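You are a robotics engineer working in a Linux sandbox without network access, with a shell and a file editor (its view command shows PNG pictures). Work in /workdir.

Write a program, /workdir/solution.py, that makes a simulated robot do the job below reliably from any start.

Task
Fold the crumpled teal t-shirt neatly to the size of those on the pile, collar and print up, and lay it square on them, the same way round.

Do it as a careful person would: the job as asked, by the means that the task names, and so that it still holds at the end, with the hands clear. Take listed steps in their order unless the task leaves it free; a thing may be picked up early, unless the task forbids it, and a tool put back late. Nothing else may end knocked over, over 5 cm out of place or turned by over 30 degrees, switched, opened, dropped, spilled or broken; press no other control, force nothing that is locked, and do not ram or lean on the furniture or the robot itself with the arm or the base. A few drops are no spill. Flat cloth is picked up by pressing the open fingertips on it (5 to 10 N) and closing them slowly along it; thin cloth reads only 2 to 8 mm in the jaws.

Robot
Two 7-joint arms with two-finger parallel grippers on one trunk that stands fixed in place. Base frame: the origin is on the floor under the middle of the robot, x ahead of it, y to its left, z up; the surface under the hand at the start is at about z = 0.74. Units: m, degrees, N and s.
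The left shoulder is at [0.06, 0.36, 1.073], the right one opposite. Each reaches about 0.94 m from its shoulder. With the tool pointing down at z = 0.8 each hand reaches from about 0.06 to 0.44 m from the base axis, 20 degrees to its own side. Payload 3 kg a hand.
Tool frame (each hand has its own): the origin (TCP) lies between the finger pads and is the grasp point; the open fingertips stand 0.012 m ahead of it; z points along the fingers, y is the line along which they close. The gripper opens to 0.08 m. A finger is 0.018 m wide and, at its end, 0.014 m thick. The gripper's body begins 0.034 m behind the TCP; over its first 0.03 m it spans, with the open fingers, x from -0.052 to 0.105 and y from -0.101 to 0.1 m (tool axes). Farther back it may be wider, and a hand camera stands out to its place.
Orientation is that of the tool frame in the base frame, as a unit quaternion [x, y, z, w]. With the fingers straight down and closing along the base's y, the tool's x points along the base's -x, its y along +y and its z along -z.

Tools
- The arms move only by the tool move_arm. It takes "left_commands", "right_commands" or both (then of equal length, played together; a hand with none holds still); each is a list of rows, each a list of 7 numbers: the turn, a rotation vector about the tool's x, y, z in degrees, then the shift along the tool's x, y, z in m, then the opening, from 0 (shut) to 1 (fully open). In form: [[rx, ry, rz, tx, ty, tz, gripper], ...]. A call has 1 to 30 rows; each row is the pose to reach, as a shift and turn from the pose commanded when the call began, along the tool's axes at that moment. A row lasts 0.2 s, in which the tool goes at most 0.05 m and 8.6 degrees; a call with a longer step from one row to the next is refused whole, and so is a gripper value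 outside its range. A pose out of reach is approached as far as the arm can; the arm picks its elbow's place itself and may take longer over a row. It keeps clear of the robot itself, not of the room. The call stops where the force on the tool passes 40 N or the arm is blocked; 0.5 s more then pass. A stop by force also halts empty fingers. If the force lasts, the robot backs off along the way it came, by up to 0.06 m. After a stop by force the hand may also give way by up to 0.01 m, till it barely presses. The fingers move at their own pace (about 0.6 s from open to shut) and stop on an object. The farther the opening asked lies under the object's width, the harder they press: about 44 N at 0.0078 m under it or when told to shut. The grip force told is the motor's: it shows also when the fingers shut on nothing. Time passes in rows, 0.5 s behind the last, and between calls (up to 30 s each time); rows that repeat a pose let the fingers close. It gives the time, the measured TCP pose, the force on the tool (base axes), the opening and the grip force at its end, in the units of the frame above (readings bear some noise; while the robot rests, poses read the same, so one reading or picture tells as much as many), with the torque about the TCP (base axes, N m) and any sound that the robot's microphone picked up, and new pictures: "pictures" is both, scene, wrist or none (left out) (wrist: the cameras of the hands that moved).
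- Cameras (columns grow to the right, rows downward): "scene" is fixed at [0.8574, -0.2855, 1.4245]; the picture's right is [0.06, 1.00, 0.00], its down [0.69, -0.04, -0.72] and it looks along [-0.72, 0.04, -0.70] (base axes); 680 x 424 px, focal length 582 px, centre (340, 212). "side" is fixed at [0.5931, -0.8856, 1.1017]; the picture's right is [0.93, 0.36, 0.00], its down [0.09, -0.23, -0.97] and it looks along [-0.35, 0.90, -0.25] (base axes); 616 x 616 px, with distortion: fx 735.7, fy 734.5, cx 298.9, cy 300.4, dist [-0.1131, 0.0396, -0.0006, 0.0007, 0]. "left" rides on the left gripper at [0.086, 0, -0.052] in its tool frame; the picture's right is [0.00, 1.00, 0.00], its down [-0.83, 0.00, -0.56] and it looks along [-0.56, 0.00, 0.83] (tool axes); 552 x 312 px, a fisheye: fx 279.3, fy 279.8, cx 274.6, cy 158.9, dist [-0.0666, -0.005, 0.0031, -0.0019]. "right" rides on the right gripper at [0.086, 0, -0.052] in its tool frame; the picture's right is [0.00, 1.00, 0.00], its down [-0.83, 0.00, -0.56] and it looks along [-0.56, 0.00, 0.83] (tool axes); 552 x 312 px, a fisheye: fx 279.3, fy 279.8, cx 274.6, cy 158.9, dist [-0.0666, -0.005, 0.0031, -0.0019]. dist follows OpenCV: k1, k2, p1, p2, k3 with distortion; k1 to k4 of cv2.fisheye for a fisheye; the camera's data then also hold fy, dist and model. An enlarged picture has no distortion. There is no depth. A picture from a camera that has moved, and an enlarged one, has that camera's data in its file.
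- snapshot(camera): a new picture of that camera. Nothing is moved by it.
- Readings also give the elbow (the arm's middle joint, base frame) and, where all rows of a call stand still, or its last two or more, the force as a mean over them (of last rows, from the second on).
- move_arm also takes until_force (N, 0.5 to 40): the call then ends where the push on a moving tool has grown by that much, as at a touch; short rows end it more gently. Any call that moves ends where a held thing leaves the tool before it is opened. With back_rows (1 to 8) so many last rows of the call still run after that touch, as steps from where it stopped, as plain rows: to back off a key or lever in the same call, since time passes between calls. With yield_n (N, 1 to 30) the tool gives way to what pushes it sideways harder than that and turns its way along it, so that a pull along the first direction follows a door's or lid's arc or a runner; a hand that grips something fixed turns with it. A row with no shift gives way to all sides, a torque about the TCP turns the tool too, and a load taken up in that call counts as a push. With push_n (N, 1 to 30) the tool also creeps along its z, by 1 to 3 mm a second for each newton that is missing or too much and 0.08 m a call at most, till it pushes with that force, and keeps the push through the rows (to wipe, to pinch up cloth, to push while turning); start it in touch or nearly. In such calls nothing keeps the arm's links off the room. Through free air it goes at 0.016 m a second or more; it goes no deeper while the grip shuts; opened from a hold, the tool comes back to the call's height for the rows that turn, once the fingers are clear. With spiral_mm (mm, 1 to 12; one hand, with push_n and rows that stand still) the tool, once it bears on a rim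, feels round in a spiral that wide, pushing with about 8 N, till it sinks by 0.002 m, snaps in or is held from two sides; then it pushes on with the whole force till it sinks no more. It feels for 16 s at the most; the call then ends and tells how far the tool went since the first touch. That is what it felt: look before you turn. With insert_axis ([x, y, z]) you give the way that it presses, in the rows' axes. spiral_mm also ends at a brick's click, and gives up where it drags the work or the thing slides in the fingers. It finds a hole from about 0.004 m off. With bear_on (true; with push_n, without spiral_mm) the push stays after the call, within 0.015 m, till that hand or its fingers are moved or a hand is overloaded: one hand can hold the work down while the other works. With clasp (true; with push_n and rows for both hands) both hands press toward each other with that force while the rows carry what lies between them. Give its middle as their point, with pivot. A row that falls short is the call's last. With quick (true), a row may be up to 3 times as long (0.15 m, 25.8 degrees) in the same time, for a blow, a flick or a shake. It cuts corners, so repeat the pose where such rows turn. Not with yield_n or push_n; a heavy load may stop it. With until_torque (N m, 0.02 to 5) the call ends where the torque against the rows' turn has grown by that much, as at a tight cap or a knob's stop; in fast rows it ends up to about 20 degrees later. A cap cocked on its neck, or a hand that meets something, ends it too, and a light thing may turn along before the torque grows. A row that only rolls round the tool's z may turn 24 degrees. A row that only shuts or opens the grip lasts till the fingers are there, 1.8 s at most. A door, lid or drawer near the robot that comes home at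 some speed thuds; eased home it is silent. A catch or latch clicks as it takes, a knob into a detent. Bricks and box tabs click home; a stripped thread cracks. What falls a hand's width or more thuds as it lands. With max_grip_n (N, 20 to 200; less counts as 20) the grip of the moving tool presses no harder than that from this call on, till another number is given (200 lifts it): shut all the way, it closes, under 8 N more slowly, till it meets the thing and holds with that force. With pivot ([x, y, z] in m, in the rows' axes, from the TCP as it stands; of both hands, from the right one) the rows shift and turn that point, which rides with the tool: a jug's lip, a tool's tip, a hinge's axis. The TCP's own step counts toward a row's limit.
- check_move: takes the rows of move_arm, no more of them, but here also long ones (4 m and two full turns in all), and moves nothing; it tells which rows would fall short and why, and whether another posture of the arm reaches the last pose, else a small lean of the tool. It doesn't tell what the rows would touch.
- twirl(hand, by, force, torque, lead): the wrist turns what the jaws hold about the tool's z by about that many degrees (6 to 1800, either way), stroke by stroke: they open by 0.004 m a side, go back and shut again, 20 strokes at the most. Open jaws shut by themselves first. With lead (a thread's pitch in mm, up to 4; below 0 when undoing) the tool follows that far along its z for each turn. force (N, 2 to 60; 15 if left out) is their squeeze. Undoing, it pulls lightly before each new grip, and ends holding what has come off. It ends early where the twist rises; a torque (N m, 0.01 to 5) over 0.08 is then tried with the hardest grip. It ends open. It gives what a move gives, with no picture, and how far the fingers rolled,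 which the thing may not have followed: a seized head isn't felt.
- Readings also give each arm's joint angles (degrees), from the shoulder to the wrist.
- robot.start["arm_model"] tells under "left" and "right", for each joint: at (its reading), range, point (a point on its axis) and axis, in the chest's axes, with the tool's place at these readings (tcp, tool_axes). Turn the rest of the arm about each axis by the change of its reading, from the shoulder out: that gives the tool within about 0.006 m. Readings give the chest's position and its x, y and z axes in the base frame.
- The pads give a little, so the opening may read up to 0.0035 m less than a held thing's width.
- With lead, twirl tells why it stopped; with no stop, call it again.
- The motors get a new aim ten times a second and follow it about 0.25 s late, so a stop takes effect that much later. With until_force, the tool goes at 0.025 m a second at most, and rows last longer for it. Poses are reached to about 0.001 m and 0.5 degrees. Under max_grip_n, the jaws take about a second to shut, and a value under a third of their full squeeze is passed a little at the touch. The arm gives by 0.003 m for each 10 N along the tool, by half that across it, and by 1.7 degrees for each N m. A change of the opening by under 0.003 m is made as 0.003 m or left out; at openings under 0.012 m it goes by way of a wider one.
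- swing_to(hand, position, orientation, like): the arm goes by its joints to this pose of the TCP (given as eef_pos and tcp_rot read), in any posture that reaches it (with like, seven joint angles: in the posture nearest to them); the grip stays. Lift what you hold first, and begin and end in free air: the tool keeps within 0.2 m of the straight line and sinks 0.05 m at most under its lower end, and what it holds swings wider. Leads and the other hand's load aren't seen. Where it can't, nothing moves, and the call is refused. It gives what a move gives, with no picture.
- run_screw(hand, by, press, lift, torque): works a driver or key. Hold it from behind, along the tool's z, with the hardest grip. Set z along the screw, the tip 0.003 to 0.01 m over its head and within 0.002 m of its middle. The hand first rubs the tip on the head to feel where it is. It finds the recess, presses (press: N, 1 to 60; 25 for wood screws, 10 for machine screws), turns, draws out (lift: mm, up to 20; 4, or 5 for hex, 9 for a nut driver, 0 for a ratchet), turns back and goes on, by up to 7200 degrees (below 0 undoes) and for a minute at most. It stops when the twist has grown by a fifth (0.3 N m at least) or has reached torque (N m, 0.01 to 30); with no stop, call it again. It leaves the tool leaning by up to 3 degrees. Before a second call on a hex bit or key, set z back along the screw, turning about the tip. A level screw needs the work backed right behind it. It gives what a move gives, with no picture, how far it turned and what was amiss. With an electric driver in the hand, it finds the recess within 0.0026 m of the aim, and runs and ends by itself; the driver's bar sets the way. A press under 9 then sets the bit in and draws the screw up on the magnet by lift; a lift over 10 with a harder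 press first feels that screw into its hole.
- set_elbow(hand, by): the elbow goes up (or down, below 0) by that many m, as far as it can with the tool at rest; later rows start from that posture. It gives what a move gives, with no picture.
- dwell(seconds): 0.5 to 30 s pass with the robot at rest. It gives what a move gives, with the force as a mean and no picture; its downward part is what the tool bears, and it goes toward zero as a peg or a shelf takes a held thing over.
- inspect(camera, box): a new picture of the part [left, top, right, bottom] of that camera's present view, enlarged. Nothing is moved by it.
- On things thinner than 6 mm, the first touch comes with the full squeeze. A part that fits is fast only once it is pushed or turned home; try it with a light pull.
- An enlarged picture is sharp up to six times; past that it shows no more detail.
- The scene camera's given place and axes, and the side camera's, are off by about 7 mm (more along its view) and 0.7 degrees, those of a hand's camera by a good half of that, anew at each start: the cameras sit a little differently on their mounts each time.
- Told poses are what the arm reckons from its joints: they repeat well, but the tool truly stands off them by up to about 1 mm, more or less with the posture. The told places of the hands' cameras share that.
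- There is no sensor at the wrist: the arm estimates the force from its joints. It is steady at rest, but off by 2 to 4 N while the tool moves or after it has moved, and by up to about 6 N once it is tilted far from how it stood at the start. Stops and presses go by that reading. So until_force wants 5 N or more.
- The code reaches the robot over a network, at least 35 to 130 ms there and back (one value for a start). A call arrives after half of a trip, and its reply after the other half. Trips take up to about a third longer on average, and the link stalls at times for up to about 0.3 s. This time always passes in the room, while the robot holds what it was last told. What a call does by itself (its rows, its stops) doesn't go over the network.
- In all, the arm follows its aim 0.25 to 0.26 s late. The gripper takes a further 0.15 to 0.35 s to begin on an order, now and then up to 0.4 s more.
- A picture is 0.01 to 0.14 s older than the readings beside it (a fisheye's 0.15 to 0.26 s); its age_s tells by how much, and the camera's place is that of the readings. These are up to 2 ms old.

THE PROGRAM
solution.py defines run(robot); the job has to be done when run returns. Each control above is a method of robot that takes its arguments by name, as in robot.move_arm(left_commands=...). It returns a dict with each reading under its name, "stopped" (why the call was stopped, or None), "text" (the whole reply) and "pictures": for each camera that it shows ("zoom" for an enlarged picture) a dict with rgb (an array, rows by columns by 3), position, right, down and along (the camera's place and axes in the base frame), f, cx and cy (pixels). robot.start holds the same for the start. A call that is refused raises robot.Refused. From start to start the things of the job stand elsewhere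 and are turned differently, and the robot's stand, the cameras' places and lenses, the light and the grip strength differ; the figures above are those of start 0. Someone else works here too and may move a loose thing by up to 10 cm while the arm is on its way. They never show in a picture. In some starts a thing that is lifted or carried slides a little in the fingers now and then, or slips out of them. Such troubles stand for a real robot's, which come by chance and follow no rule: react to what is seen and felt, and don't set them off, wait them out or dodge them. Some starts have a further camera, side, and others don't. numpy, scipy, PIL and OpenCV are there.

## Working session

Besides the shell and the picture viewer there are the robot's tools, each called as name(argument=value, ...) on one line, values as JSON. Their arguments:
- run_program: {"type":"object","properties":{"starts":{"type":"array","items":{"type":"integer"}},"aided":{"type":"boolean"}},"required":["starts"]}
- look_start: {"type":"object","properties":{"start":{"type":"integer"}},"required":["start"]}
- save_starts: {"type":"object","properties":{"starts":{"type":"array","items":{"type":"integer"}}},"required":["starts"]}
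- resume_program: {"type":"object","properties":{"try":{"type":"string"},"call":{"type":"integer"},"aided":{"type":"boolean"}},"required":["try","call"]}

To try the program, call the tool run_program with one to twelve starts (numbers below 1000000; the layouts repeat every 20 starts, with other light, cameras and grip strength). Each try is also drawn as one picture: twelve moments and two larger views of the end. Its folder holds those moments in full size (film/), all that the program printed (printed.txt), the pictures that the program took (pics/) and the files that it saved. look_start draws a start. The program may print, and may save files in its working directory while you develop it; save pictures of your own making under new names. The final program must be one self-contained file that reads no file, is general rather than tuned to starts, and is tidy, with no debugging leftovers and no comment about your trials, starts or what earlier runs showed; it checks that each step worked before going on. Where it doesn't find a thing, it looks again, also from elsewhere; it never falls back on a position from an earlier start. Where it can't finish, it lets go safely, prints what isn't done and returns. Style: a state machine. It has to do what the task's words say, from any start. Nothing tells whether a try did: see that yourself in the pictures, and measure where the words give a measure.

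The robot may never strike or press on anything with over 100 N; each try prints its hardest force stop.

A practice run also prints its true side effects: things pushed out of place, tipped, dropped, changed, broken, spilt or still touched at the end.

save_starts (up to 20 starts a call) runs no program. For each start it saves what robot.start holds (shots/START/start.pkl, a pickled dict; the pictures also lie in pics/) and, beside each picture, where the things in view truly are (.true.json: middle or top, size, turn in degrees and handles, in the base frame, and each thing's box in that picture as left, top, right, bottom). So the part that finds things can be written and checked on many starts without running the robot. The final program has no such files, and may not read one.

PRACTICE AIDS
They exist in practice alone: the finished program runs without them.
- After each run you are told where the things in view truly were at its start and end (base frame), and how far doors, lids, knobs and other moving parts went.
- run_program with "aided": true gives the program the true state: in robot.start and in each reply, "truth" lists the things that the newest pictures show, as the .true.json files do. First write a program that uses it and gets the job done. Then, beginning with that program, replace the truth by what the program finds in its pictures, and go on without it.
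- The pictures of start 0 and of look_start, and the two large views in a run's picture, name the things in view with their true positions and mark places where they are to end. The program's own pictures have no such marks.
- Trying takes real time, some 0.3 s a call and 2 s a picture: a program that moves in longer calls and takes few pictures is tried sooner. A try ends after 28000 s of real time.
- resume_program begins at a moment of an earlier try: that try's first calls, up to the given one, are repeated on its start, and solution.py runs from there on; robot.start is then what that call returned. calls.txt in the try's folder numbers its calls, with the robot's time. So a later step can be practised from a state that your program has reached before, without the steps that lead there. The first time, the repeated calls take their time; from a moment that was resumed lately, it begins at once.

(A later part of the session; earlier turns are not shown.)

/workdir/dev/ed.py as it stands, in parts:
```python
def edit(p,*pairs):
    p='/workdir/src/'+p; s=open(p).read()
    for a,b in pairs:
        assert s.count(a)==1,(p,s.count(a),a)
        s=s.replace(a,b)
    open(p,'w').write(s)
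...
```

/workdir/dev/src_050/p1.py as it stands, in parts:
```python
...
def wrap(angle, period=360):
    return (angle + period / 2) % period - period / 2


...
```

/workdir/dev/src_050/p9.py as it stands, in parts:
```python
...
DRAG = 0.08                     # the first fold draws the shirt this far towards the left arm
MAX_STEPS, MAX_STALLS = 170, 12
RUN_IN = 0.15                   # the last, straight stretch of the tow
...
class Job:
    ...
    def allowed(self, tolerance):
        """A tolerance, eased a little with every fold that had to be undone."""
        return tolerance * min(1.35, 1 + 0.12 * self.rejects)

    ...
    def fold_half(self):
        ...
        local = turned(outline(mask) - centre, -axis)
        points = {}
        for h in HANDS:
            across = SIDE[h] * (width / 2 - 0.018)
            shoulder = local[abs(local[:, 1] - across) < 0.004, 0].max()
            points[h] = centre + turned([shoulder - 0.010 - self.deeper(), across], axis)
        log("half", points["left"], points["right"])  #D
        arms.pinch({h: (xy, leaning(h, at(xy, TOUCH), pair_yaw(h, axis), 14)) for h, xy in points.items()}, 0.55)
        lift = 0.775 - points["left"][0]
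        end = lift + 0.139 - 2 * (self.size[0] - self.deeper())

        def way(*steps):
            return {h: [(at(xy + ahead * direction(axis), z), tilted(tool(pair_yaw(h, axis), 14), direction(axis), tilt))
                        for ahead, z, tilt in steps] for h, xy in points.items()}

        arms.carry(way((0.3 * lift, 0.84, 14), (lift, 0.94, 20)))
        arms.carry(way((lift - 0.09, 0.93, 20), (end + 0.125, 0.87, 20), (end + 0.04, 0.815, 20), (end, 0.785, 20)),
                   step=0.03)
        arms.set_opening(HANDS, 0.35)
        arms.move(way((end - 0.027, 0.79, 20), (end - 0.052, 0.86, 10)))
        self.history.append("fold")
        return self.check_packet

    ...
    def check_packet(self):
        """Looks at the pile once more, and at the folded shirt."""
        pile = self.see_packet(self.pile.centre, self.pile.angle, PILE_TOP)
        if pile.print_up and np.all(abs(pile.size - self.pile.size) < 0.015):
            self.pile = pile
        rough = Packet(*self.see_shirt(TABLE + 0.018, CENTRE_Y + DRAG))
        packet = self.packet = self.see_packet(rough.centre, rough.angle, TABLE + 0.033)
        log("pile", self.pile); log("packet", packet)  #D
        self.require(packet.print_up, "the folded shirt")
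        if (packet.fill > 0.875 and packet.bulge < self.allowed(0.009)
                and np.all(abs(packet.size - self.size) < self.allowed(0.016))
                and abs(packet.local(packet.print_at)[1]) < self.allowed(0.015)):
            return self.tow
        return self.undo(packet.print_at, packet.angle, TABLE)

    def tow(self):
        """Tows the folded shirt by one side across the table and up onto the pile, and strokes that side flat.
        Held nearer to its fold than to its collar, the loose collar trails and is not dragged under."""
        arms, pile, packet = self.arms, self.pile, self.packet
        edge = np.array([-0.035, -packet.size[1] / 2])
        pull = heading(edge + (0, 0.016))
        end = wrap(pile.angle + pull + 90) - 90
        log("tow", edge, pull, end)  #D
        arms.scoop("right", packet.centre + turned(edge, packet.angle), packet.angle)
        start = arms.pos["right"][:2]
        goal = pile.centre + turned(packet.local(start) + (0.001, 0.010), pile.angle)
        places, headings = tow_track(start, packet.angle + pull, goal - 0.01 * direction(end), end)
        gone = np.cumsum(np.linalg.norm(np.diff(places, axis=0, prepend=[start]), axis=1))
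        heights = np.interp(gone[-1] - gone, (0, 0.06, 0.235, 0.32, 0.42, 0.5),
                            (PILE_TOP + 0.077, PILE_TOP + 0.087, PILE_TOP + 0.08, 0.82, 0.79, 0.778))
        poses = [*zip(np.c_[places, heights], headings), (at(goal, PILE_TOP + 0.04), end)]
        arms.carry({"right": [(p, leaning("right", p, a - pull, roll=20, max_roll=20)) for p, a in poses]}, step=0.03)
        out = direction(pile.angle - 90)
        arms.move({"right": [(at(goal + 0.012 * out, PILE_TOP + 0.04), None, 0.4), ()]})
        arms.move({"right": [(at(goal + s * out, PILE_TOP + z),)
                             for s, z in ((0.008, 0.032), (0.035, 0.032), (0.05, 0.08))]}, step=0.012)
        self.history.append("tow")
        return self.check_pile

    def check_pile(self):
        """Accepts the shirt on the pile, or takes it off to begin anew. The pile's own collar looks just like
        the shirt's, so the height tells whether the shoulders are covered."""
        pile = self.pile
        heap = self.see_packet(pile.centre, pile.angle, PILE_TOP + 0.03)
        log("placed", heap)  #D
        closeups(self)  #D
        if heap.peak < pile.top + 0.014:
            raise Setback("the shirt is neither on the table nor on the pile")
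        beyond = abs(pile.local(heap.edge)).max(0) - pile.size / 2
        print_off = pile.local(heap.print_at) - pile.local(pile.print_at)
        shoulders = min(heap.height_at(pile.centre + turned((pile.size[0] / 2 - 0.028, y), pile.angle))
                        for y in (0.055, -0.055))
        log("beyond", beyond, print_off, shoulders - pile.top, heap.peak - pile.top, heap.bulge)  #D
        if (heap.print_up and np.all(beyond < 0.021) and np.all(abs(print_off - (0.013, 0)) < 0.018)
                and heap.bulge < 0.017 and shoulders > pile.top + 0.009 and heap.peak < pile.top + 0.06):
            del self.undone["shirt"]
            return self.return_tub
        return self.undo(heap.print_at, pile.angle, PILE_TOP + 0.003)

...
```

View /workdir/dev/t.png

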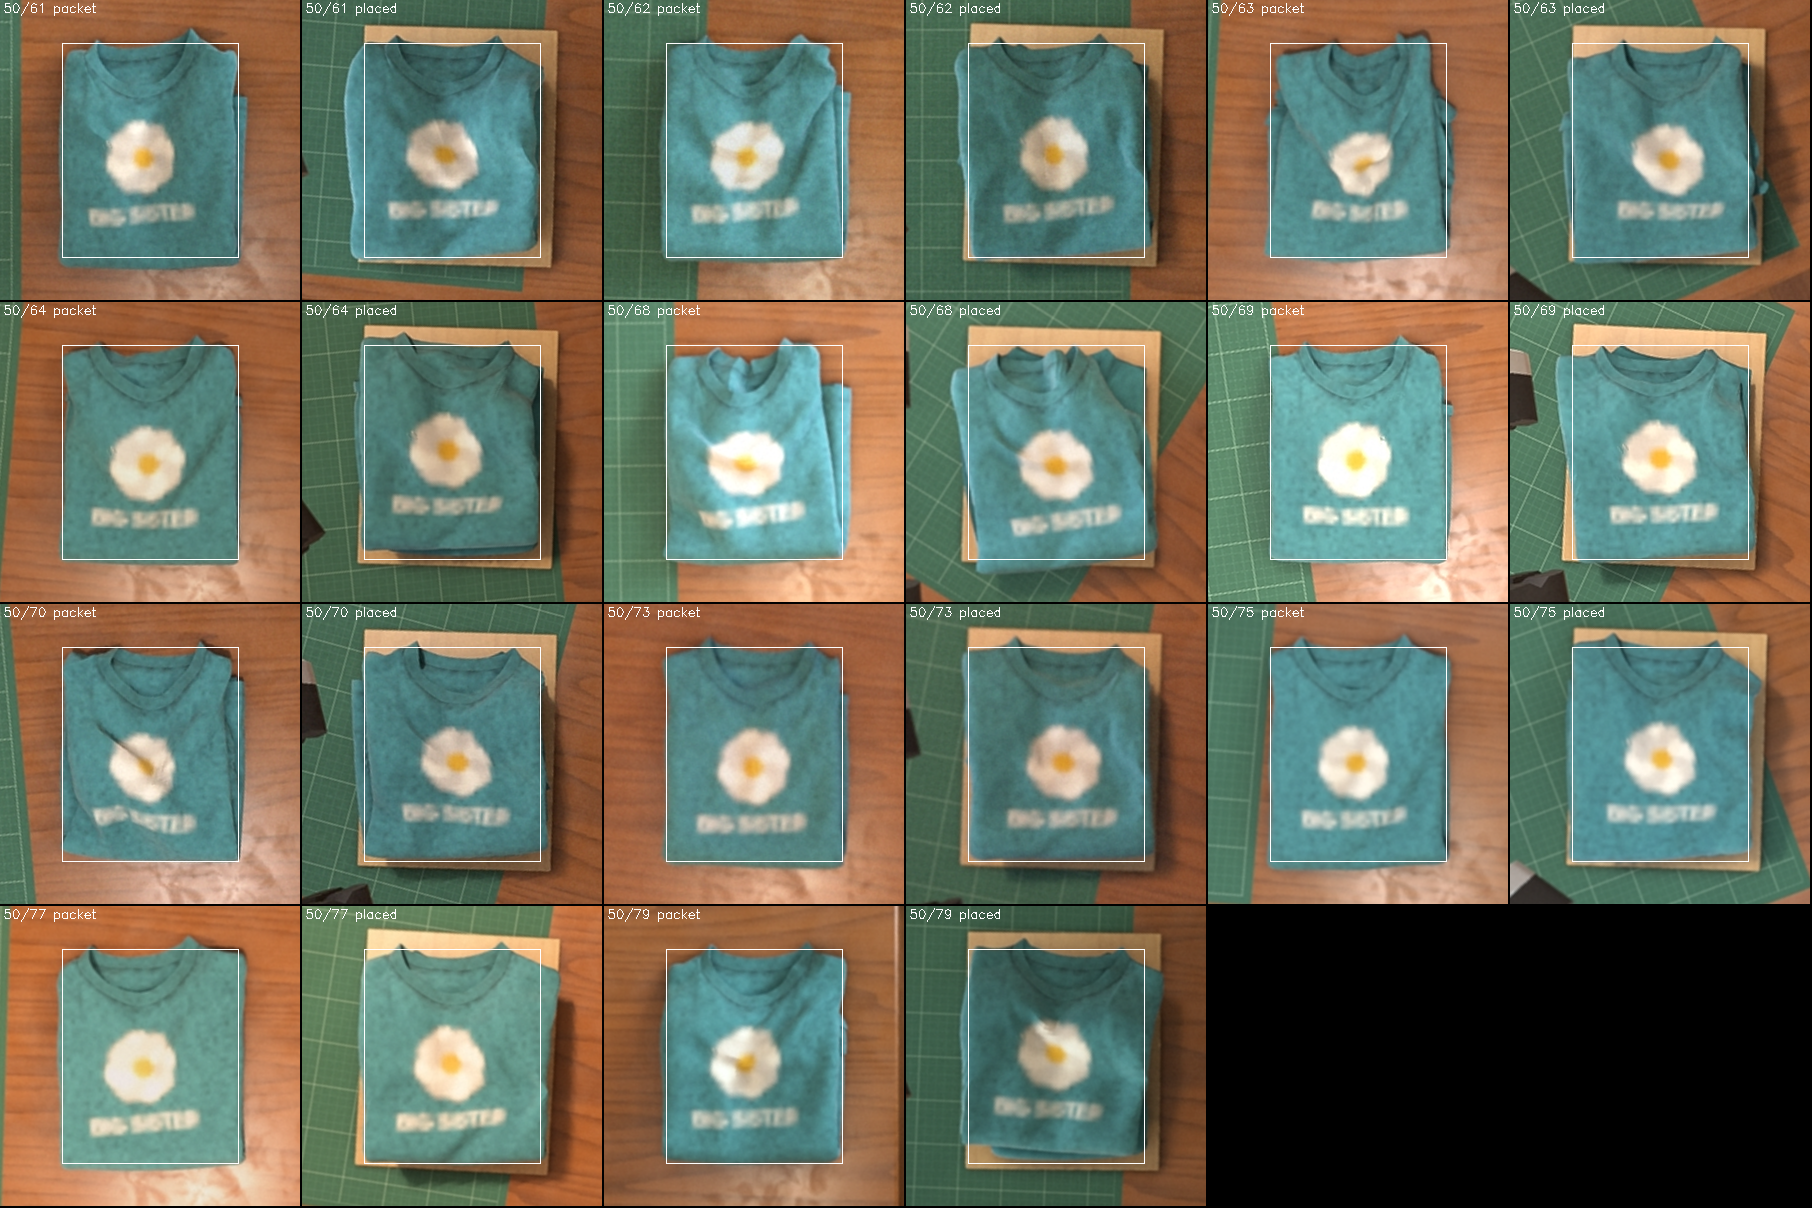

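```bash
cd /workdir/dev; cat lg.sh; for s in 61 62 63 64 66 68 69 70 73 75 77 79; do echo "# $s"; grep -E '^(packet|beyond|strip)' ../runs/050_start$s/log.txt | cut -c1-160; done
```

```text
#!/bin/bash
# lg.sh run [regex]: log without plain calls
for d in /workdir/runs/$(printf %03d $1)_*; do echo "## $(basename $d)"; grep -vE '^truth|^mount|^== (assess|lay)|^assess' $d/log.txt | awk '/^   \[/{ if ($0 ~ /stopped|refus/) print; last=$1; next} {print last, $0}' | grep -E "${2:-.}" | cut -c1-200; done
# 61
strip [0.569, -0.11] 0.0 0.43 0.184 0.952
packet c[0.532, -0.109] a-180.0 0.236x0.178 fill0.92 print[-0.023, 0.008] b2 h0.765,0.779
beyond [0.001, 0.018] [0.014, 0.008] 0.022 0.05 0.005
# 62
strip [0.551, -0.099] 1.432 0.437 0.183 0.955
packet c[0.537, -0.093] a-178.0 0.223x0.182 fill0.93 print[-0.022, 0.004] b3 h0.773,0.779
beyond [0.0, 0.01] [0.013, -0.0] 0.024 0.04 0.006
# 63
strip [0.535, -0.117] -6.34 0.43 0.192 0.915
packet c[0.529, -0.108] a174.0 0.218x0.187 fill0.92 print[-0.023, 0.009] b3 h0.765,0.781
beyond [0.007, 0.021] [0.009, -0.005] 0.022 0.046 0.005
strip [0.541, -0.088] 2.993 0.427 0.187 0.897
packet c[0.537, -0.093] a-176.5 0.223x0.183 fill0.88 print[-0.031, -0.004] b5 h0.771,0.783
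beyond [0.006, 0.017] [0.011, -0.01] 0.018 0.044 0.01
# 64
strip [0.554, -0.12] -2.603 0.436 0.183 0.94
packet c[0.534, -0.11] a-178.4 0.223x0.184 fill0.90 print[-0.03, 0.011] b3 h0.771,0.783
beyond [0.008, 0.023] [0.004, 0.006] -0.006 0.044 0.005
strip [0.561, -0.108] 0.836 0.432 0.177 0.967
packet c[0.54, -0.099] a-175.1 0.222x0.175 fill0.93 print[-0.028, 0.003] b2 h0.769,0.783
beyond [0.004, 0.009] [0.021, 0.005] 0.024 0.044 0.005
# 66
strip [0.543, -0.131] -6.34 0.431 0.192 0.912
packet c[0.535, -0.127] a171.9 0.213x0.188 fill0.93 print[-0.028, 0.009] b3 h0.771,0.779
strip [0.545, -0.101] -1.79 0.433 0.187 0.95
packet c[0.534, -0.097] a-174.5 0.212x0.188 fill0.91 print[-0.035, 0.005] b6 h0.771,0.781
strip [0.532, -0.109] 2.203 0.411 0.186 0.937
packet c[0.539, -0.107] a-180.0 0.206x0.190 fill0.92 print[-0.03, 0.007] b5 h0.769,0.779
# 68
strip [0.579, -0.113] 2.083 0.437 0.184 0.933
packet c[0.535, -0.115] a179.2 0.219x0.180 fill0.89 print[-0.026, -0.001] b4 h0.771,0.781
beyond [0.015, 0.016] [0.005, -0.005] 0.018 0.046 0.006
# 69
strip [0.543, -0.14] -7.431 0.432 0.183 0.911
packet c[0.523, -0.129] a171.5 0.221x0.179 fill0.93 print[-0.025, 0.003] b3 h0.765,0.781
beyond [0.003, 0.015] [0.013, -0.004] 0.022 0.044 0.005
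# 70
strip [0.56, -0.105] 0.0 0.436 0.182 0.95
packet c[0.53, -0.112] a174.7 0.214x0.178 fill0.93 print[-0.033, 0.005] b2 h0.773,0.787
beyond [-0.001, 0.012] [0.012, -0.006] 0.018 0.048 0.003
# 73
strip [0.563, -0.112] 2.526 0.428 0.18 0.953
packet c[0.534, -0.109] a-175.7 0.224x0.178 fill0.92 print[-0.03, 0.001] b4 h0.767,0.775
beyond [0.001, 0.008] [0.01, -0.01] 0.024 0.042 0.004
# 75
strip [0.548, -0.124] 0.0 0.432 0.2 0.893
packet c[0.559, -0.108] a-76.3 0.225x0.211 fill0.80 print[-0.006, 0.001] b25 h0.771,0.793
strip [0.568, -0.103] 0.412 0.433 0.188 0.938
packet c[0.54, -0.096] a-175.2 0.230x0.177 fill0.93 print[-0.025, 0.004] b2 h0.765,0.773
beyond [0.005, 0.006] [0.014, -0.003] 0.022 0.04 0.004
# 77
strip [0.568, -0.096] 0.0 0.428 0.192 0.914
packet c[0.533, -0.093] a-178.2 0.227x0.182 fill0.92 print[-0.03, 0.008] b3 h0.767,0.775
beyond [-0.001, 0.012] [0.012, -0.002] 0.018 0.044 0.003
# 79
strip [0.529, -0.105] -4.399 0.405 0.185 0.926
packet c[0.527, -0.097] a-180.0 0.214x0.178 fill0.94 print[-0.023, 0.006] b3 h0.771,0.781
beyond [0.001, 0.012] [0.02, 0.004] 0.018 0.046 0.003
```

```bash
cd /workdir/dev; for s in 61 62 63 64 66 68 69 70 73 75 77 79; do echo "# $s"; grep -E '^(pile0|pile |half|truthpile.*0.777)' ../runs/050_start$s/log.txt | uniq | cut -c1-160 | head -8; done
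```

```text
# 61
truthpile [0.416, -0.768, 0.777] [0.189, 0.229, 0.021] -86.0
pile0 c[0.413, -0.765] a4.8 0.216x0.179 fill0.93 print[-0.035, 0.001] b2 h0.780,0.786
half [0.758, -0.036] [0.762, -0.184]
truthpile [0.416, -0.768, 0.777] [0.189, 0.229, 0.021] -86.0
pile c[0.413, -0.766] a4.8 0.216x0.180 fill0.93 print[-0.035, 0.002] b2 h0.780,0.784
truthpile [0.416, -0.768, 0.777] [0.189, 0.229, 0.021] -85.0
# 62
truthpile [0.463, -0.678, 0.777] [0.189, 0.229, 0.021] -91.0
pile0 c[0.458, -0.678] a0.0 0.216x0.176 fill0.95 print[-0.035, 0.002] b2 h0.782,0.786
half [0.746, -0.021] [0.748, -0.168]
truthpile [0.463, -0.678, 0.777] [0.189, 0.229, 0.021] -91.0
pile c[0.458, -0.677] a0.0 0.216x0.178 fill0.94 print[-0.034, 0.001] b2 h0.784,0.786
truthpile [0.463, -0.678, 0.777] [0.189, 0.229, 0.021] -91.0
# 63
truthpile [0.472, -0.759, 0.777] [0.189, 0.229, 0.021] -114.0
pile0 c[0.468, -0.756] a-24.4 0.216x0.179 fill0.92 print[-0.035, -0.0] b1 h0.780,0.784
half [0.736, -0.06] [0.714, -0.215]
truthpile [0.472, -0.759, 0.777] [0.189, 0.229, 0.021] -114.0
pile c[0.468, -0.757] a-23.8 0.216x0.179 fill0.92 print[-0.035, 0.001] b2 h0.780,0.784
truthpile [0.471, -0.759, 0.777] [0.189, 0.229, 0.021] -113.0
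half [0.726, -0.002] [0.734, -0.153]
truthpile [0.471, -0.759, 0.777] [0.189, 0.229, 0.021] -113.0
# 64
truthpile [0.472, -0.751, 0.777] [0.189, 0.229, 0.021] -96.0
pile0 c[0.472, -0.749] a-6.0 0.218x0.179 fill0.92 print[-0.036, 0.001] b2 h0.784,0.786
half [0.75, -0.055] [0.75, -0.202]
truthpile [0.472, -0.751, 0.777] [0.189, 0.229, 0.021] -96.0
pile c[0.472, -0.748] a-6.0 0.218x0.180 fill0.92 print[-0.036, 0.0] b2 h0.784,0.788
truthpile [0.472, -0.752, 0.777] [0.189, 0.229, 0.021] -96.0
half [0.754, -0.035] [0.758, -0.176]
truthpile [0.472, -0.752, 0.777] [0.189, 0.229, 0.021] -96.0
# 66
truthpile [0.597, -0.818, 0.777] [0.189, 0.229, 0.021] -91.0
pile0 c[0.595, -0.821] a0.0 0.218x0.178 fill0.92 print[-0.037, 0.003] b2 h0.782,0.786
half [0.742, -0.075] [0.726, -0.23]
truthpile [0.597, -0.818, 0.777] [0.189, 0.229, 0.021] -91.0
pile c[0.595, -0.822] a0.0 0.218x0.176 fill0.93 print[-0.037, 0.004] b2 h0.780,0.784
half [0.74, -0.032] [0.738, -0.183]
truthpile [0.597, -0.818, 0.777] [0.189, 0.229, 0.021] -91.0
pile c[0.595, -0.821] a0.0 0.218x0.178 fill0.92 print[-0.037, 0.003] b2 h0.782,0.786
# 68
truthpile [0.477, -0.704, 0.777] [0.189, 0.229, 0.021] -58.0
pile0 c[0.473, -0.705] a31.0 0.216x0.179 fill0.93 print[-0.036, 0.0] b1 h0.782,0.786
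half [0.772, -0.031] [0.774, -0.18]
truthpile [0.477, -0.704, 0.777] [0.189, 0.229, 0.021] -58.0
pile c[0.473, -0.706] a32.0 0.215x0.179 fill0.93 print[-0.035, 0.002] b1 h0.780,0.784
truthpile [0.477, -0.705, 0.777] [0.189, 0.229, 0.021] -58.0
# 69
truthpile [0.502, -0.736, 0.777] [0.189, 0.229, 0.021] -67.0
pile0 c[0.501, -0.736] a24.8 0.218x0.177 fill0.93 print[-0.037, 0.002] b2 h0.780,0.784
half [0.746, -0.093] [0.724, -0.238]
truthpile [0.502, -0.736, 0.777] [0.189, 0.229, 0.021] -67.0
pile c[0.5, -0.737] a25.0 0.217x0.177 fill0.93 print[-0.036, 0.003] b1 h0.780,0.784
truthpile [0.502, -0.736, 0.777] [0.189, 0.229, 0.021] -67.0
# 70
truthpile [0.466, -0.768, 0.777] [0.189, 0.229, 0.021] -75.0
pile0 c[0.465, -0.767] a15.2 0.217x0.179 fill0.93 print[-0.036, 0.001] b1 h0.782,0.784
half [0.756, -0.032] [0.746, -0.178]
truthpile [0.466, -0.768, 0.777] [0.189, 0.229, 0.021] -75.0
pile c[0.465, -0.767] a15.2 0.217x0.179 fill0.93 print[-0.036, 0.001] b2 h0.780,0.784
truthpile [0.466, -0.768, 0.777] [0.189, 0.229, 0.021] -75.0
# 73
truthpile [0.48, -0.833, 0.777] [0.189, 0.229, 0.021] -79.0
pile0 c[0.479, -0.833] a11.3 0.218x0.178 fill0.93 print[-0.036, 0.003] b2 h0.782,0.786
half [0.752, -0.031] [0.754, -0.176]
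truthpile [0.48, -0.833, 0.777] [0.189, 0.229, 0.021] -79.0
pile c[0.479, -0.833] a11.3 0.218x0.179 fill0.93 print[-0.035, 0.003] b1 h0.782,0.786
truthpile [0.48, -0.834, 0.777] [0.189, 0.229, 0.021] -79.0
# 75
truthpile [0.461, -0.7, 0.777] [0.189, 0.229, 0.021] -111.0
pile0 c[0.459, -0.696] a-21.8 0.217x0.180 fill0.92 print[-0.035, -0.0] b1 h0.782,0.786
half [0.68, -0.042] [0.74, -0.206]
truthpile [0.461, -0.7, 0.777] [0.189, 0.229, 0.021] -111.0
pile c[0.459, -0.696] a-21.8 0.217x0.180 fill0.92 print[-0.035, -0.0] b1 h0.782,0.786
half [0.754, -0.026] [0.762, -0.178]
truthpile [0.461, -0.7, 0.777] [0.189, 0.229, 0.021] -111.0
pile c[0.459, -0.697] a-20.6 0.218x0.180 fill0.92 print[-0.035, 0.002] b2 h0.782,0.786
# 77
truthpile [0.458, -0.773, 0.777] [0.189, 0.229, 0.021] -83.0
pile0 c[0.456, -0.772] a9.1 0.218x0.177 fill0.92 print[-0.038, 0.003] b2 h0.780,0.786
half [0.754, -0.018] [0.76, -0.174]
truthpile [0.458, -0.773, 0.777] [0.189, 0.229, 0.021] -83.0
pile c[0.456, -0.772] a9.2 0.218x0.177 fill0.92 print[-0.038, 0.003] b2 h0.780,0.784
truthpile [0.458, -0.773, 0.777] [0.189, 0.229, 0.021] -83.0
# 79
truthpile [0.508, -0.881, 0.777] [0.189, 0.229, 0.021] -87.0
pile0 c[0.505, -0.879] a3.6 0.216x0.179 fill0.93 print[-0.036, 0.001] b2 h0.782,0.786
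half [0.712, -0.044] [0.702, -0.193]
truthpile [0.508, -0.881, 0.777] [0.189, 0.229, 0.021] -87.0
pile c[0.504, -0.878] a2.4 0.216x0.179 fill0.93 print[-0.035, -0.0] b2 h0.782,0.786
truthpile [0.507, -0.884, 0.777] [0.189, 0.229, 0.021] -87.0
```

```bash
cd /workdir/dev; grep -n -A22 '^strip' ../runs/050_start66/log.txt | grep -v truthpile | cut -c1-260 | head -60; grep -n "stopped" ../runs/050_start69/log.txt | cut -c1-260;  grep -n -B1 -A3 "^off" ../runs/050_start69/log.txt | cut -c1-400 | head -20
```

```text
204:strip [0.543, -0.131] -6.34 0.431 0.192 0.912
205-half [0.742, -0.075] [0.726, -0.23]
206-   [146] swing_to 3s t=307.8  r:[0.726, -0.23, 0.91] F[0, 0, 0] w27.8
207-   [147] swing_to 4s t=311.4  l:[0.742, 0.025, 0.91] F[0, -1, 1] w28.3
208-   [148] move_arm 2s t=313.7  l:[0.742, -0.074, 0.788] F[2, -1, 0] w44.4 r:[0.726, -0.23, 0.785] F[0, 1, -2] w43.9
209-   [149] move_arm 10s t=315.7  l:[0.742, -0.074, 0.768] F[2, 0, 1] w44.4 r:[0.726, -0.229, 0.766] F[0, 0, -1] w43.9
210-   [150] move_arm 7s t=316.5  l:[0.743, -0.074, 0.762] F[0, -1, 1] w44.4 r:[0.726, -0.23, 0.76] F[-1, 0, 0] w43.9
211-   [151] move_arm 7s t=317.3  l:[0.742, -0.074, 0.761] F[1, -1, 3] w44.4 r:[0.726, -0.229, 0.759] F[-1, 0, 1] w43.9
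212-   [152] move_arm 7s t=318.1  l:[0.742, -0.074, 0.761] F[1, -1, 5] w44.4 r:[0.726, -0.229, 0.758] F[-1, 0, 4] w43.9
213-   [153] move_arm 18s t=319.9  l:[0.743, -0.074, 0.76] F[2, -2, 4] w2.5 r:[0.726, -0.23, 0.758] F[-2, 0, 5] w3.0
214-   [154] move_arm 14s t=321.5  l:[0.774, -0.079, 0.94] F[1, -2, 0] w2.5 r:[0.757, -0.234, 0.941] F[0, 1, -1] w3.0
215-   [155] move_arm 30s t=325.1  l:[0.454, -0.041, 0.783] F[2, -3, 0] w2.5 r:[0.437, -0.197, 0.784] F[1, 0, 1] w3.0
216-   [156] move_arm 10s t=326.3  l:[0.454, -0.041, 0.784] F[2, -2, 0] w27.6 r:[0.438, -0.198, 0.785] F[0, 0, 1] w27.8
217-   [157] move_arm 8s t=328.2  l:[0.403, -0.035, 0.859] F[1, -2, 2] w27.6 r:[0.389, -0.193, 0.849] F[0, 1, -1] w27.8
218-== check_packet
219-   [158] move_arm 1s t=329.0  l:[0.403, -0.002, 0.876] F[1, -1, 1] w27.6 r:[0.389, -0.193, 0.85] F[0, 1, -1] w27.8
220-off left 0 3 0.03 [0.403, -0.002, 0.876] [44.9, 9.2, 4.2, 147.4, 23.3, 7.3, -71.7] right hand out of reach, approached as far as the arm can: row 1 (row 1: the arm would meet the robot's body; short by 0.016 m and 0.0 degrees) left joints allow a turn abou
221-off right 0 3 0.03 [0.389, -0.193, 0.85] [-39.3, 4.9, 49.9, 167.1, -49.5, -8.7, -25.1] right hand out of reach, approached as far as the arm can: row 1 (row 1: the arm would meet the robot's body; short by 0.016 m and 0.0 degrees) left joints allow a turn 
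222-   [159] move_arm 1s t=329.8  l:[0.402, 0.029, 0.894] F[1, -2, 0] w27.6 r:[0.389, -0.193, 0.85] F[0, 1, -1] w27.8
223-off left 0 2 0.047 [0.402, 0.029, 0.894] [42.3, 3.3, 4.4, 151.4, 26.3, 9.7, -76.0] right hand out of reach, approached as far as the arm can: row 1 (row 1: the arm would meet the robot's body; short by 0.043 m and 2.0 degrees) left joints allow a turn abou
224-off right 0 2 0.047 [0.389, -0.193, 0.85] [-39.4, 5.0, 49.9, 167.1, -49.6, -8.7, -25.0] right hand out of reach, approached as far as the arm can: row 1 (row 1: the arm would meet the robot's body; short by 0.043 m and 2.0 degrees) left joints allow a turn
225-   [160] swing_to 3s t=332.3  l:[0.32, 0.42, 1.12] F[1, 0, 0] w27.6
226-   [161] swing_to 4s t=336.1  r:[0.546, -0.699, 1.184] F[0, 0, 0] w27.8
--
517:strip [0.545, -0.101] -1.79 0.433 0.187 0.95
518-half [0.74, -0.032] [0.738, -0.183]
519-   [372] swing_to 3s t=753.0  r:[0.738, -0.182, 0.91] F[0, 1, -1] w27.6
520-   [373] swing_to 3s t=756.5  l:[0.74, 0.067, 0.909] F[2, 0, 0] w28.3
521-   [374] move_arm 2s t=758.3  l:[0.74, -0.032, 0.786] F[1, 0, 0] w43.5 r:[0.738, -0.183, 0.786] F[0, 0, -2] w43.7
522-   [375] move_arm 4s t=759.5  l:[0.739, -0.031, 0.767] F[1, -1, 1] w43.5 r:[0.738, -0.182, 0.766] F[0, 1, 0] w43.7
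523-   [376] move_arm 4s t=760.3  l:[0.74, -0.031, 0.761] F[0, -1, 2] w43.5 r:[0.738, -0.182, 0.76] F[0, 1, 0] w43.7
524-   [377] move_arm 4s t=761.1  l:[0.74, -0.031, 0.759] F[0, 0, 2] w43.5 r:[0.738, -0.182, 0.759] F[0, 0, 1] w43.7
525-   [378] move_arm 4s t=761.9  l:[0.74, -0.031, 0.758] F[1, -1, 4] w43.5 r:[0.738, -0.182, 0.758] F[0, 0, 4] w43.7
526-   [379] move_arm 12s t=763.8  l:[0.74, -0.032, 0.758] F[1, 0, 4] w3.2 r:[0.739, -0.182, 0.758] F[0, 1, 4] w2.1
527-   [380] move_arm 10s t=765.4  l:[0.775, -0.033, 0.94] F[2, -1, -1] w3.2 r:[0.773, -0.183, 0.94] F[0, 0, -1] w2.1
528-   [381] move_arm 20s t=769.0  l:[0.452, -0.022, 0.786] F[2, -2, -1] w3.2 r:[0.45, -0.173, 0.785] F[2, 1, 0] w2.1
529-   [382] move_arm 30s t=774.6  l:[0.452, -0.022, 0.787] F[2, -1, 0] w28.3 r:[0.45, -0.174, 0.786] F[1, 1, 0] w28.1
530-   [383] move_arm 10s t=776.5  l:[0.399, -0.02, 0.862] F[1, -2, 0] w28.3 r:[0.397, -0.172, 0.86] F[1, 0, 0] w28.1
531-== check_packet
532-   [384] move_arm 2s t=778.0  l:[0.4, 0.08, 0.912] F[1, -2, 0] w28.3 r:[0.398, -0.172, 0.911] F[1, 1, -1] w28.1
533-   [385] swing_to 2s t=780.4  l:[0.32, 0.42, 1.12] F[1, -1, 0] w28.3
534-   [386] swing_to 5s t=785.6  r:[0.546, -0.699, 1.184] F[2, 1, -1] w28.1
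535-   [387] dwell 1s t=786.7 
536-   [388] inspect 1s t=786.7 
537-truth {"own_corners": [[0.461, -0.128, 0.75], [0.465, -0.066, 0.757], [0.526, -0.123, 0.769], [0.536, -0.148, 0.752]], "neck": [0.436, -0.095, 0.742], "top_z": 0.784, "corners": [[0.432, -0.009, 0.762], [0.439, -0.187, 0.758], [0.646, -0.177, 0.753], [0.62
--
831:strip [0.532, -0.109] 2.203 0.411 0.186 0.937
832-half [0.714, -0.027] [0.716, -0.177]
833-   [603] swing_to 2s t=1226.6  r:[0.716, -0.177, 0.909] F[-1, 0, 1] w28.1
834-   [604] swing_to 2s t=1230.7  l:[0.714, 0.073, 0.91] F[2, -1, 0] w28.3
835-   [605] move_arm 1s t=1232.5  l:[0.714, -0.026, 0.785] F[1, 0, 0] w44.4 r:[0.716, -0.177, 0.786] F[0, 0, -1] w43.9
836-   [606] move_arm 2s t=1233.7  l:[0.714, -0.026, 0.766] F[1, -1, 1] w44.4 r:[0.716, -0.177, 0.766] F[1, 0, 0] w43.9
837-   [607] move_arm 3s t=1234.7  l:[0.714, -0.026, 0.759] F[1, -1, 1] w44.4 r:[0.716, -0.177, 0.76] F[0, 0, 1] w43.9
838-   [608] move_arm 3s t=1235.5  l:[0.714, -0.026, 0.758] F[1, -2, 3] w44.4 r:[0.716, -0.177, 0.759] F[0, 0, 2] w44.2
839-   [609] move_arm 3s t=1236.2  l:[0.714, -0.026, 0.758] F[1, -1, 5] w44.4 r:[0.716, -0.177, 0.758] F[-1, 0, 5] w44.2
840-   [610] move_arm 21s t=1241.8  l:[0.714, -0.026, 0.758] F[2, -2, 3] w3.5 r:[0.716, -0.178, 0.758] F[0, 0, 4] w2.8
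841-   [611] move_arm 7s t=1243.5  l:[0.774, -0.024, 0.94] F[2, -1, -1] w3.2 r:[0.777, -0.174, 0.941] F[1, 0, 0] w2.8
842-   [612] move_arm 16s t=1247.2  l:[0.452, -0.035, 0.785] F[1, -2, 0] w3.2 r:[0.454, -0.187, 0.786] F[1, 1, 0] w2.8
843-   [613] move_arm 5s t=1248.4  l:[0.452, -0.034, 0.785] F[1, -2, 0] w28.3 r:[0.454, -0.187, 0.786] F[0, 1, 0] w27.6
844-   [614] move_arm 5s t=1250.6  l:[0.4, -0.037, 0.86] F[1, -2, 0] w28.3 r:[0.402, -0.189, 0.861] F[-1, 0, -1] w27.6
207:   [148] move_arm 3s t=301.3 stopped in row 1 (right hand): the arm was blocked (arm near the robot's body); the commanded pose is now the measured one l:[0.402, -0.042, 0.862] F[-1, 1, -2] w28.3 r:[0.385, -0.192, 0.848] F[-2, 1, 1] w27.5
208:off left 0 3 0.033 [0.402, -0.042, 0.862] [45.8, 14.9, 5.7, 142.2, 18.7, 6.2, -66.3] left joints allow a turn about the tool's z of: [210.0, -220.0] right joints allow a turn about the tool's z of: [340.0, -220.0] stops so far: 1 stopped in row 1 (right ha
209:off right 0 3 0.033 [0.385, -0.192, 0.848] [-28.9, 3.7, 41.9, 168.9, -41.0, -10.4, -30.2] left joints allow a turn about the tool's z of: [210.0, -220.0] right joints allow a turn about the tool's z of: [340.0, -220.0] stops so far: 1 stopped in row 1 (rig
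203-   [147] move_arm 15s t=299.2  l:[0.402, -0.046, 0.859] F[-1, 0, -1] w28.3 r:[0.385, -0.194, 0.844] F[-1, -1, 2] w27.5
204:off left 2 3 0.022 [0.402, -0.046, 0.859] [46.4, 15.6, 5.3, 141.6, 18.5, 6.1, -65.8] right hand out of reach, approached as far as the arm can: row 3 (row 3: the arm can't take that pose from this posture; short by 0.017 m and 2.0 degrees) left joints allow a turn about the tool's z of: [210.0, -220.0] right joints allow a turn about the tool's z of: [260.0, -210.0]
205:off right 2 3 0.022 [0.385, -0.194, 0.844] [-7.0, 3.9, 20.7, 169.2, -38.3, -11.8, -32.1] right hand out of reach, approached as far as the arm can: row 3 (row 3: the arm can't take that pose from this posture; short by 0.017 m and 2.0 degrees) left joints allow a turn about the tool's z of: [210.0, -220.0] right joints allow a turn about the tool's z of: [260.0, -210.0]
206-== check_packet
207-   [148] move_arm 3s t=301.3 stopped in row 1 (right hand): the arm was blocked (arm near the robot's body); the commanded pose is now the measured one l:[0.402, -0.042, 0.862] F[-1, 1, -2] w28.3 r:[0.385, -0.192, 0.848] F[-2, 1, 1] w27.5
208:off left 0 3 0.033 [0.402, -0.042, 0.862] [45.8, 14.9, 5.7, 142.2, 18.7, 6.2, -66.3] left joints allow a turn about the tool's z of: [210.0, -220.0] right joints allow a turn about the tool's z of: [340.0, -220.0] stops so far: 1 stopped in row 1 (right hand): the arm was blocked (arm near the robot's body); the commanded pose is now the measured one
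209:off right 0 3 0.033 [0.385, -0.192, 0.848] [-28.9, 3.7, 41.9, 168.9, -41.0, -10.4, -30.2] left joints allow a turn about the tool's z of: [210.0, -220.0] right joints allow a turn about the tool's z of: [340.0, -220.0] stops so far: 1 stopped in row 1 (right hand): the arm was blocked (arm near the robot's body); the commanded pose is now the measured one
210-   [149] swing_to 3s t=304.0  l:[0.319, 0.42, 1.12] F[0, 0, 0] w28.3
211-   [150] swing_to 4s t=307.6  r:[0.419, -0.62, 1.184] F[2, 0, -2] w27.5
212-   [151] dwell 1s t=308.7 
```

```bash
cd /workdir/dev; for s in 61 62 63 64 68 69 70 73 75 77 79; do echo -n "$s: "; grep -E '^(placed)' ../runs/050_start$s/log.txt | cut -c1-160; done; cat hp.py | head -30; grep -h "^off" ../runs/050_*/log.txt | cut -c1-60 | awk '{print $2, $6,$7,$8,$9}' | sort | uniq -c | sort -k1nr | head -70
```

```text
61: placed c[0.412, -0.756] a4.7 0.217x0.197 fill0.89 print[-0.021, -0.0] b5 h0.814,0.830
62: placed c[0.459, -0.674] a3.0 0.213x0.189 fill0.93 print[-0.022, -0.001] b6 h0.816,0.824
63: placed c[0.465, -0.758] a-14.7 0.214x0.192 fill0.91 print[-0.023, 0.001] b5 h0.816,0.826
placed c[0.466, -0.758] a-18.0 0.215x0.201 fill0.87 print[-0.024, -0.005] b10 h0.814,0.826
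64: placed c[0.469, -0.742] a2.9 0.215x0.194 fill0.91 print[-0.028, 0.006] b5 h0.816,0.828
placed c[0.477, -0.744] a-7.1 0.215x0.188 fill0.90 print[-0.019, -0.0] b5 h0.816,0.828
68: placed c[0.466, -0.709] a39.3 0.220x0.188 fill0.90 print[-0.023, -0.002] b6 h0.816,0.826
69: placed c[0.498, -0.733] a29.7 0.212x0.187 fill0.90 print[-0.022, -0.004] b5 h0.814,0.824
70: placed c[0.467, -0.763] a18.4 0.212x0.191 fill0.91 print[-0.028, -0.007] b3 h0.818,0.828
73: placed c[0.483, -0.834] a13.3 0.216x0.184 fill0.92 print[-0.029, -0.003] b4 h0.816,0.824
75: placed c[0.461, -0.697] a-22.4 0.221x0.190 fill0.91 print[-0.023, -0.003] b4 h0.814,0.822
77: placed c[0.457, -0.777] a9.1 0.215x0.192 fill0.90 print[-0.026, 0.006] b3 h0.816,0.824
79: placed c[0.507, -0.881] a0.0 0.210x0.190 fill0.91 print[-0.017, 0.006] b3 h0.816,0.828
# hp.py spec w cols: both views of every heap with the mask the program got
from hm import *
w=int(sys.argv[2]); ims=[]; s=np.linspace(-0.15,0.15,w); local=np.stack(np.meshgrid(-s,-s,indexing='ij'),-1)
for d in dirs(sys.argv[1]):
    thr=teal_threshold(*loadpic(zooms(d)[0]).from_above(TABLE,np.zeros(6)))
    for V,PV,(c,a),T in heaps(d):
        g=c+turned(local,a); M=[]
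        for v in V:
            v.threshold=thr; p=v.cloth(PILE_TOP+0.02)[2]; M.append(min(p,key=lambda q:np.linalg.norm(GRID[q].mean(0)-c)))
        m=sample((M[0]&M[1]).astype(np.float32),g)>0.5
        for v in V:
            im=cv2.remap(v.picture.data['rgb'][:,:,::-1],v.picture.pixels(g,0.808,v.mount).astype(np.float32),None,cv2.INTER_CUBIC).copy()
            cv2.drawContours(im,cv2.findContours(m.astype(np.uint8),0,1)[0],-1,(0,0,255),1); k=w/0.3
            cv2.rectangle(im,(int(w/2-k*0.088),int(w/2-k*0.107)),(int(w/2+k*0.088),int(w/2+k*0.107)),(255,255,255),1)
            cv2.putText(im,os.path.basename(d).replace('_start','/'),(3,12),0,0.42,(255,255,255),1); ims.append(im)
tile(ims,int(sys.argv[3]),'/workdir/dev/t.png')
      1 left [0.396, -0.151, 0.987] [55.4,
      1 left [0.402, -0.042, 0.862] [45.8,
      1 left [0.402, -0.046, 0.859] [46.4,
      1 left [0.402, 0.029, 0.894] [42.3,
      1 left [0.403, -0.002, 0.876] [44.9,
      1 right [0.385, -0.192, 0.848] [-28.9,
      1 right [0.385, -0.194, 0.844] [-7.0,
      1 right [0.389, -0.193, 0.85] [-39.3,
      1 right [0.389, -0.193, 0.85] [-39.4,
      1 right [0.472, -0.988, 0.849] [-55.1,
      1 right [0.472, -0.989, 0.854] [-54.6,
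      1 right [0.473, -0.988, 0.852] [-54.9,
      1 right [0.474, -0.987, 0.847] [-53.7,
      1 right [0.475, -0.987, 0.843] [-53.8,
      1 right [0.476, -0.985, 0.839] [-52.3,
      1 right [0.619, -0.298, 0.976] [35.0,
```

```bash
cd /workdir/dev; python3 - <<'E'
from ed import *
edit('p9.py',
("""        lift = 0.775 - points["left"][0]
        end = lift + 0.139 - 2""","""        lift = 0.79 - points["left"][0]
        end = lift + 0.124 - 2"""),
("(lift, 0.94, 20)))","(lift, 0.94, 24)))"),
("(end - 0.052, 0.86, 10)","(end - 0.045, 0.86, -5)"),
("packet.fill > 0.875 and","1 - packet.fill < self.allowed(0.095) and"),
("end = wrap(pile.angle + pull + 90) - 90","end = wrap(pile.angle + pull - 2 + 90) - 90"),
("(0.001, 0.010)","(-0.004, 0.010)"),
("MAX_STEPS, MAX_STALLS = 170, 12","MAX_STEPS, MAX_STALLS = 200, 12"),
("np.all(abs(print_off - (0.013, 0)) < 0.018)\n","np.all(abs(print_off - (0.011, 0)) < 0.018)\n                and abs(wrap(heap.angle - pile.angle, 90)) < self.allowed(7)\n"),
)
E
python3 mk.py -- 'STOP=lambda j,n: j.arms.n>900'; python3 -c "import ast;ast.parse(open('/workdir/solution.py').read())"; grep -n "def rise" -A8 ../src/p1.py
```

```text
259:    def rise(self):
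260-        """Lifts the hands off their work and away from each other."""
261-        busy = [h for h in HANDS if self.pos[h][2] < HOVER - 0.02 or h == "left" and self.pos[h][1] < 0.1]
262-        if busy:
263-            self.move({h: [(at(self.pos[h][:2] + ASIDE[h], max(HOVER, self.pos[h][2])),)] for h in busy})
264-
265-    def park_left(self):
266-        self.rise()
267-        if np.linalg.norm(self.pos["left"] - LEFT_PARK) > 0.03:
```

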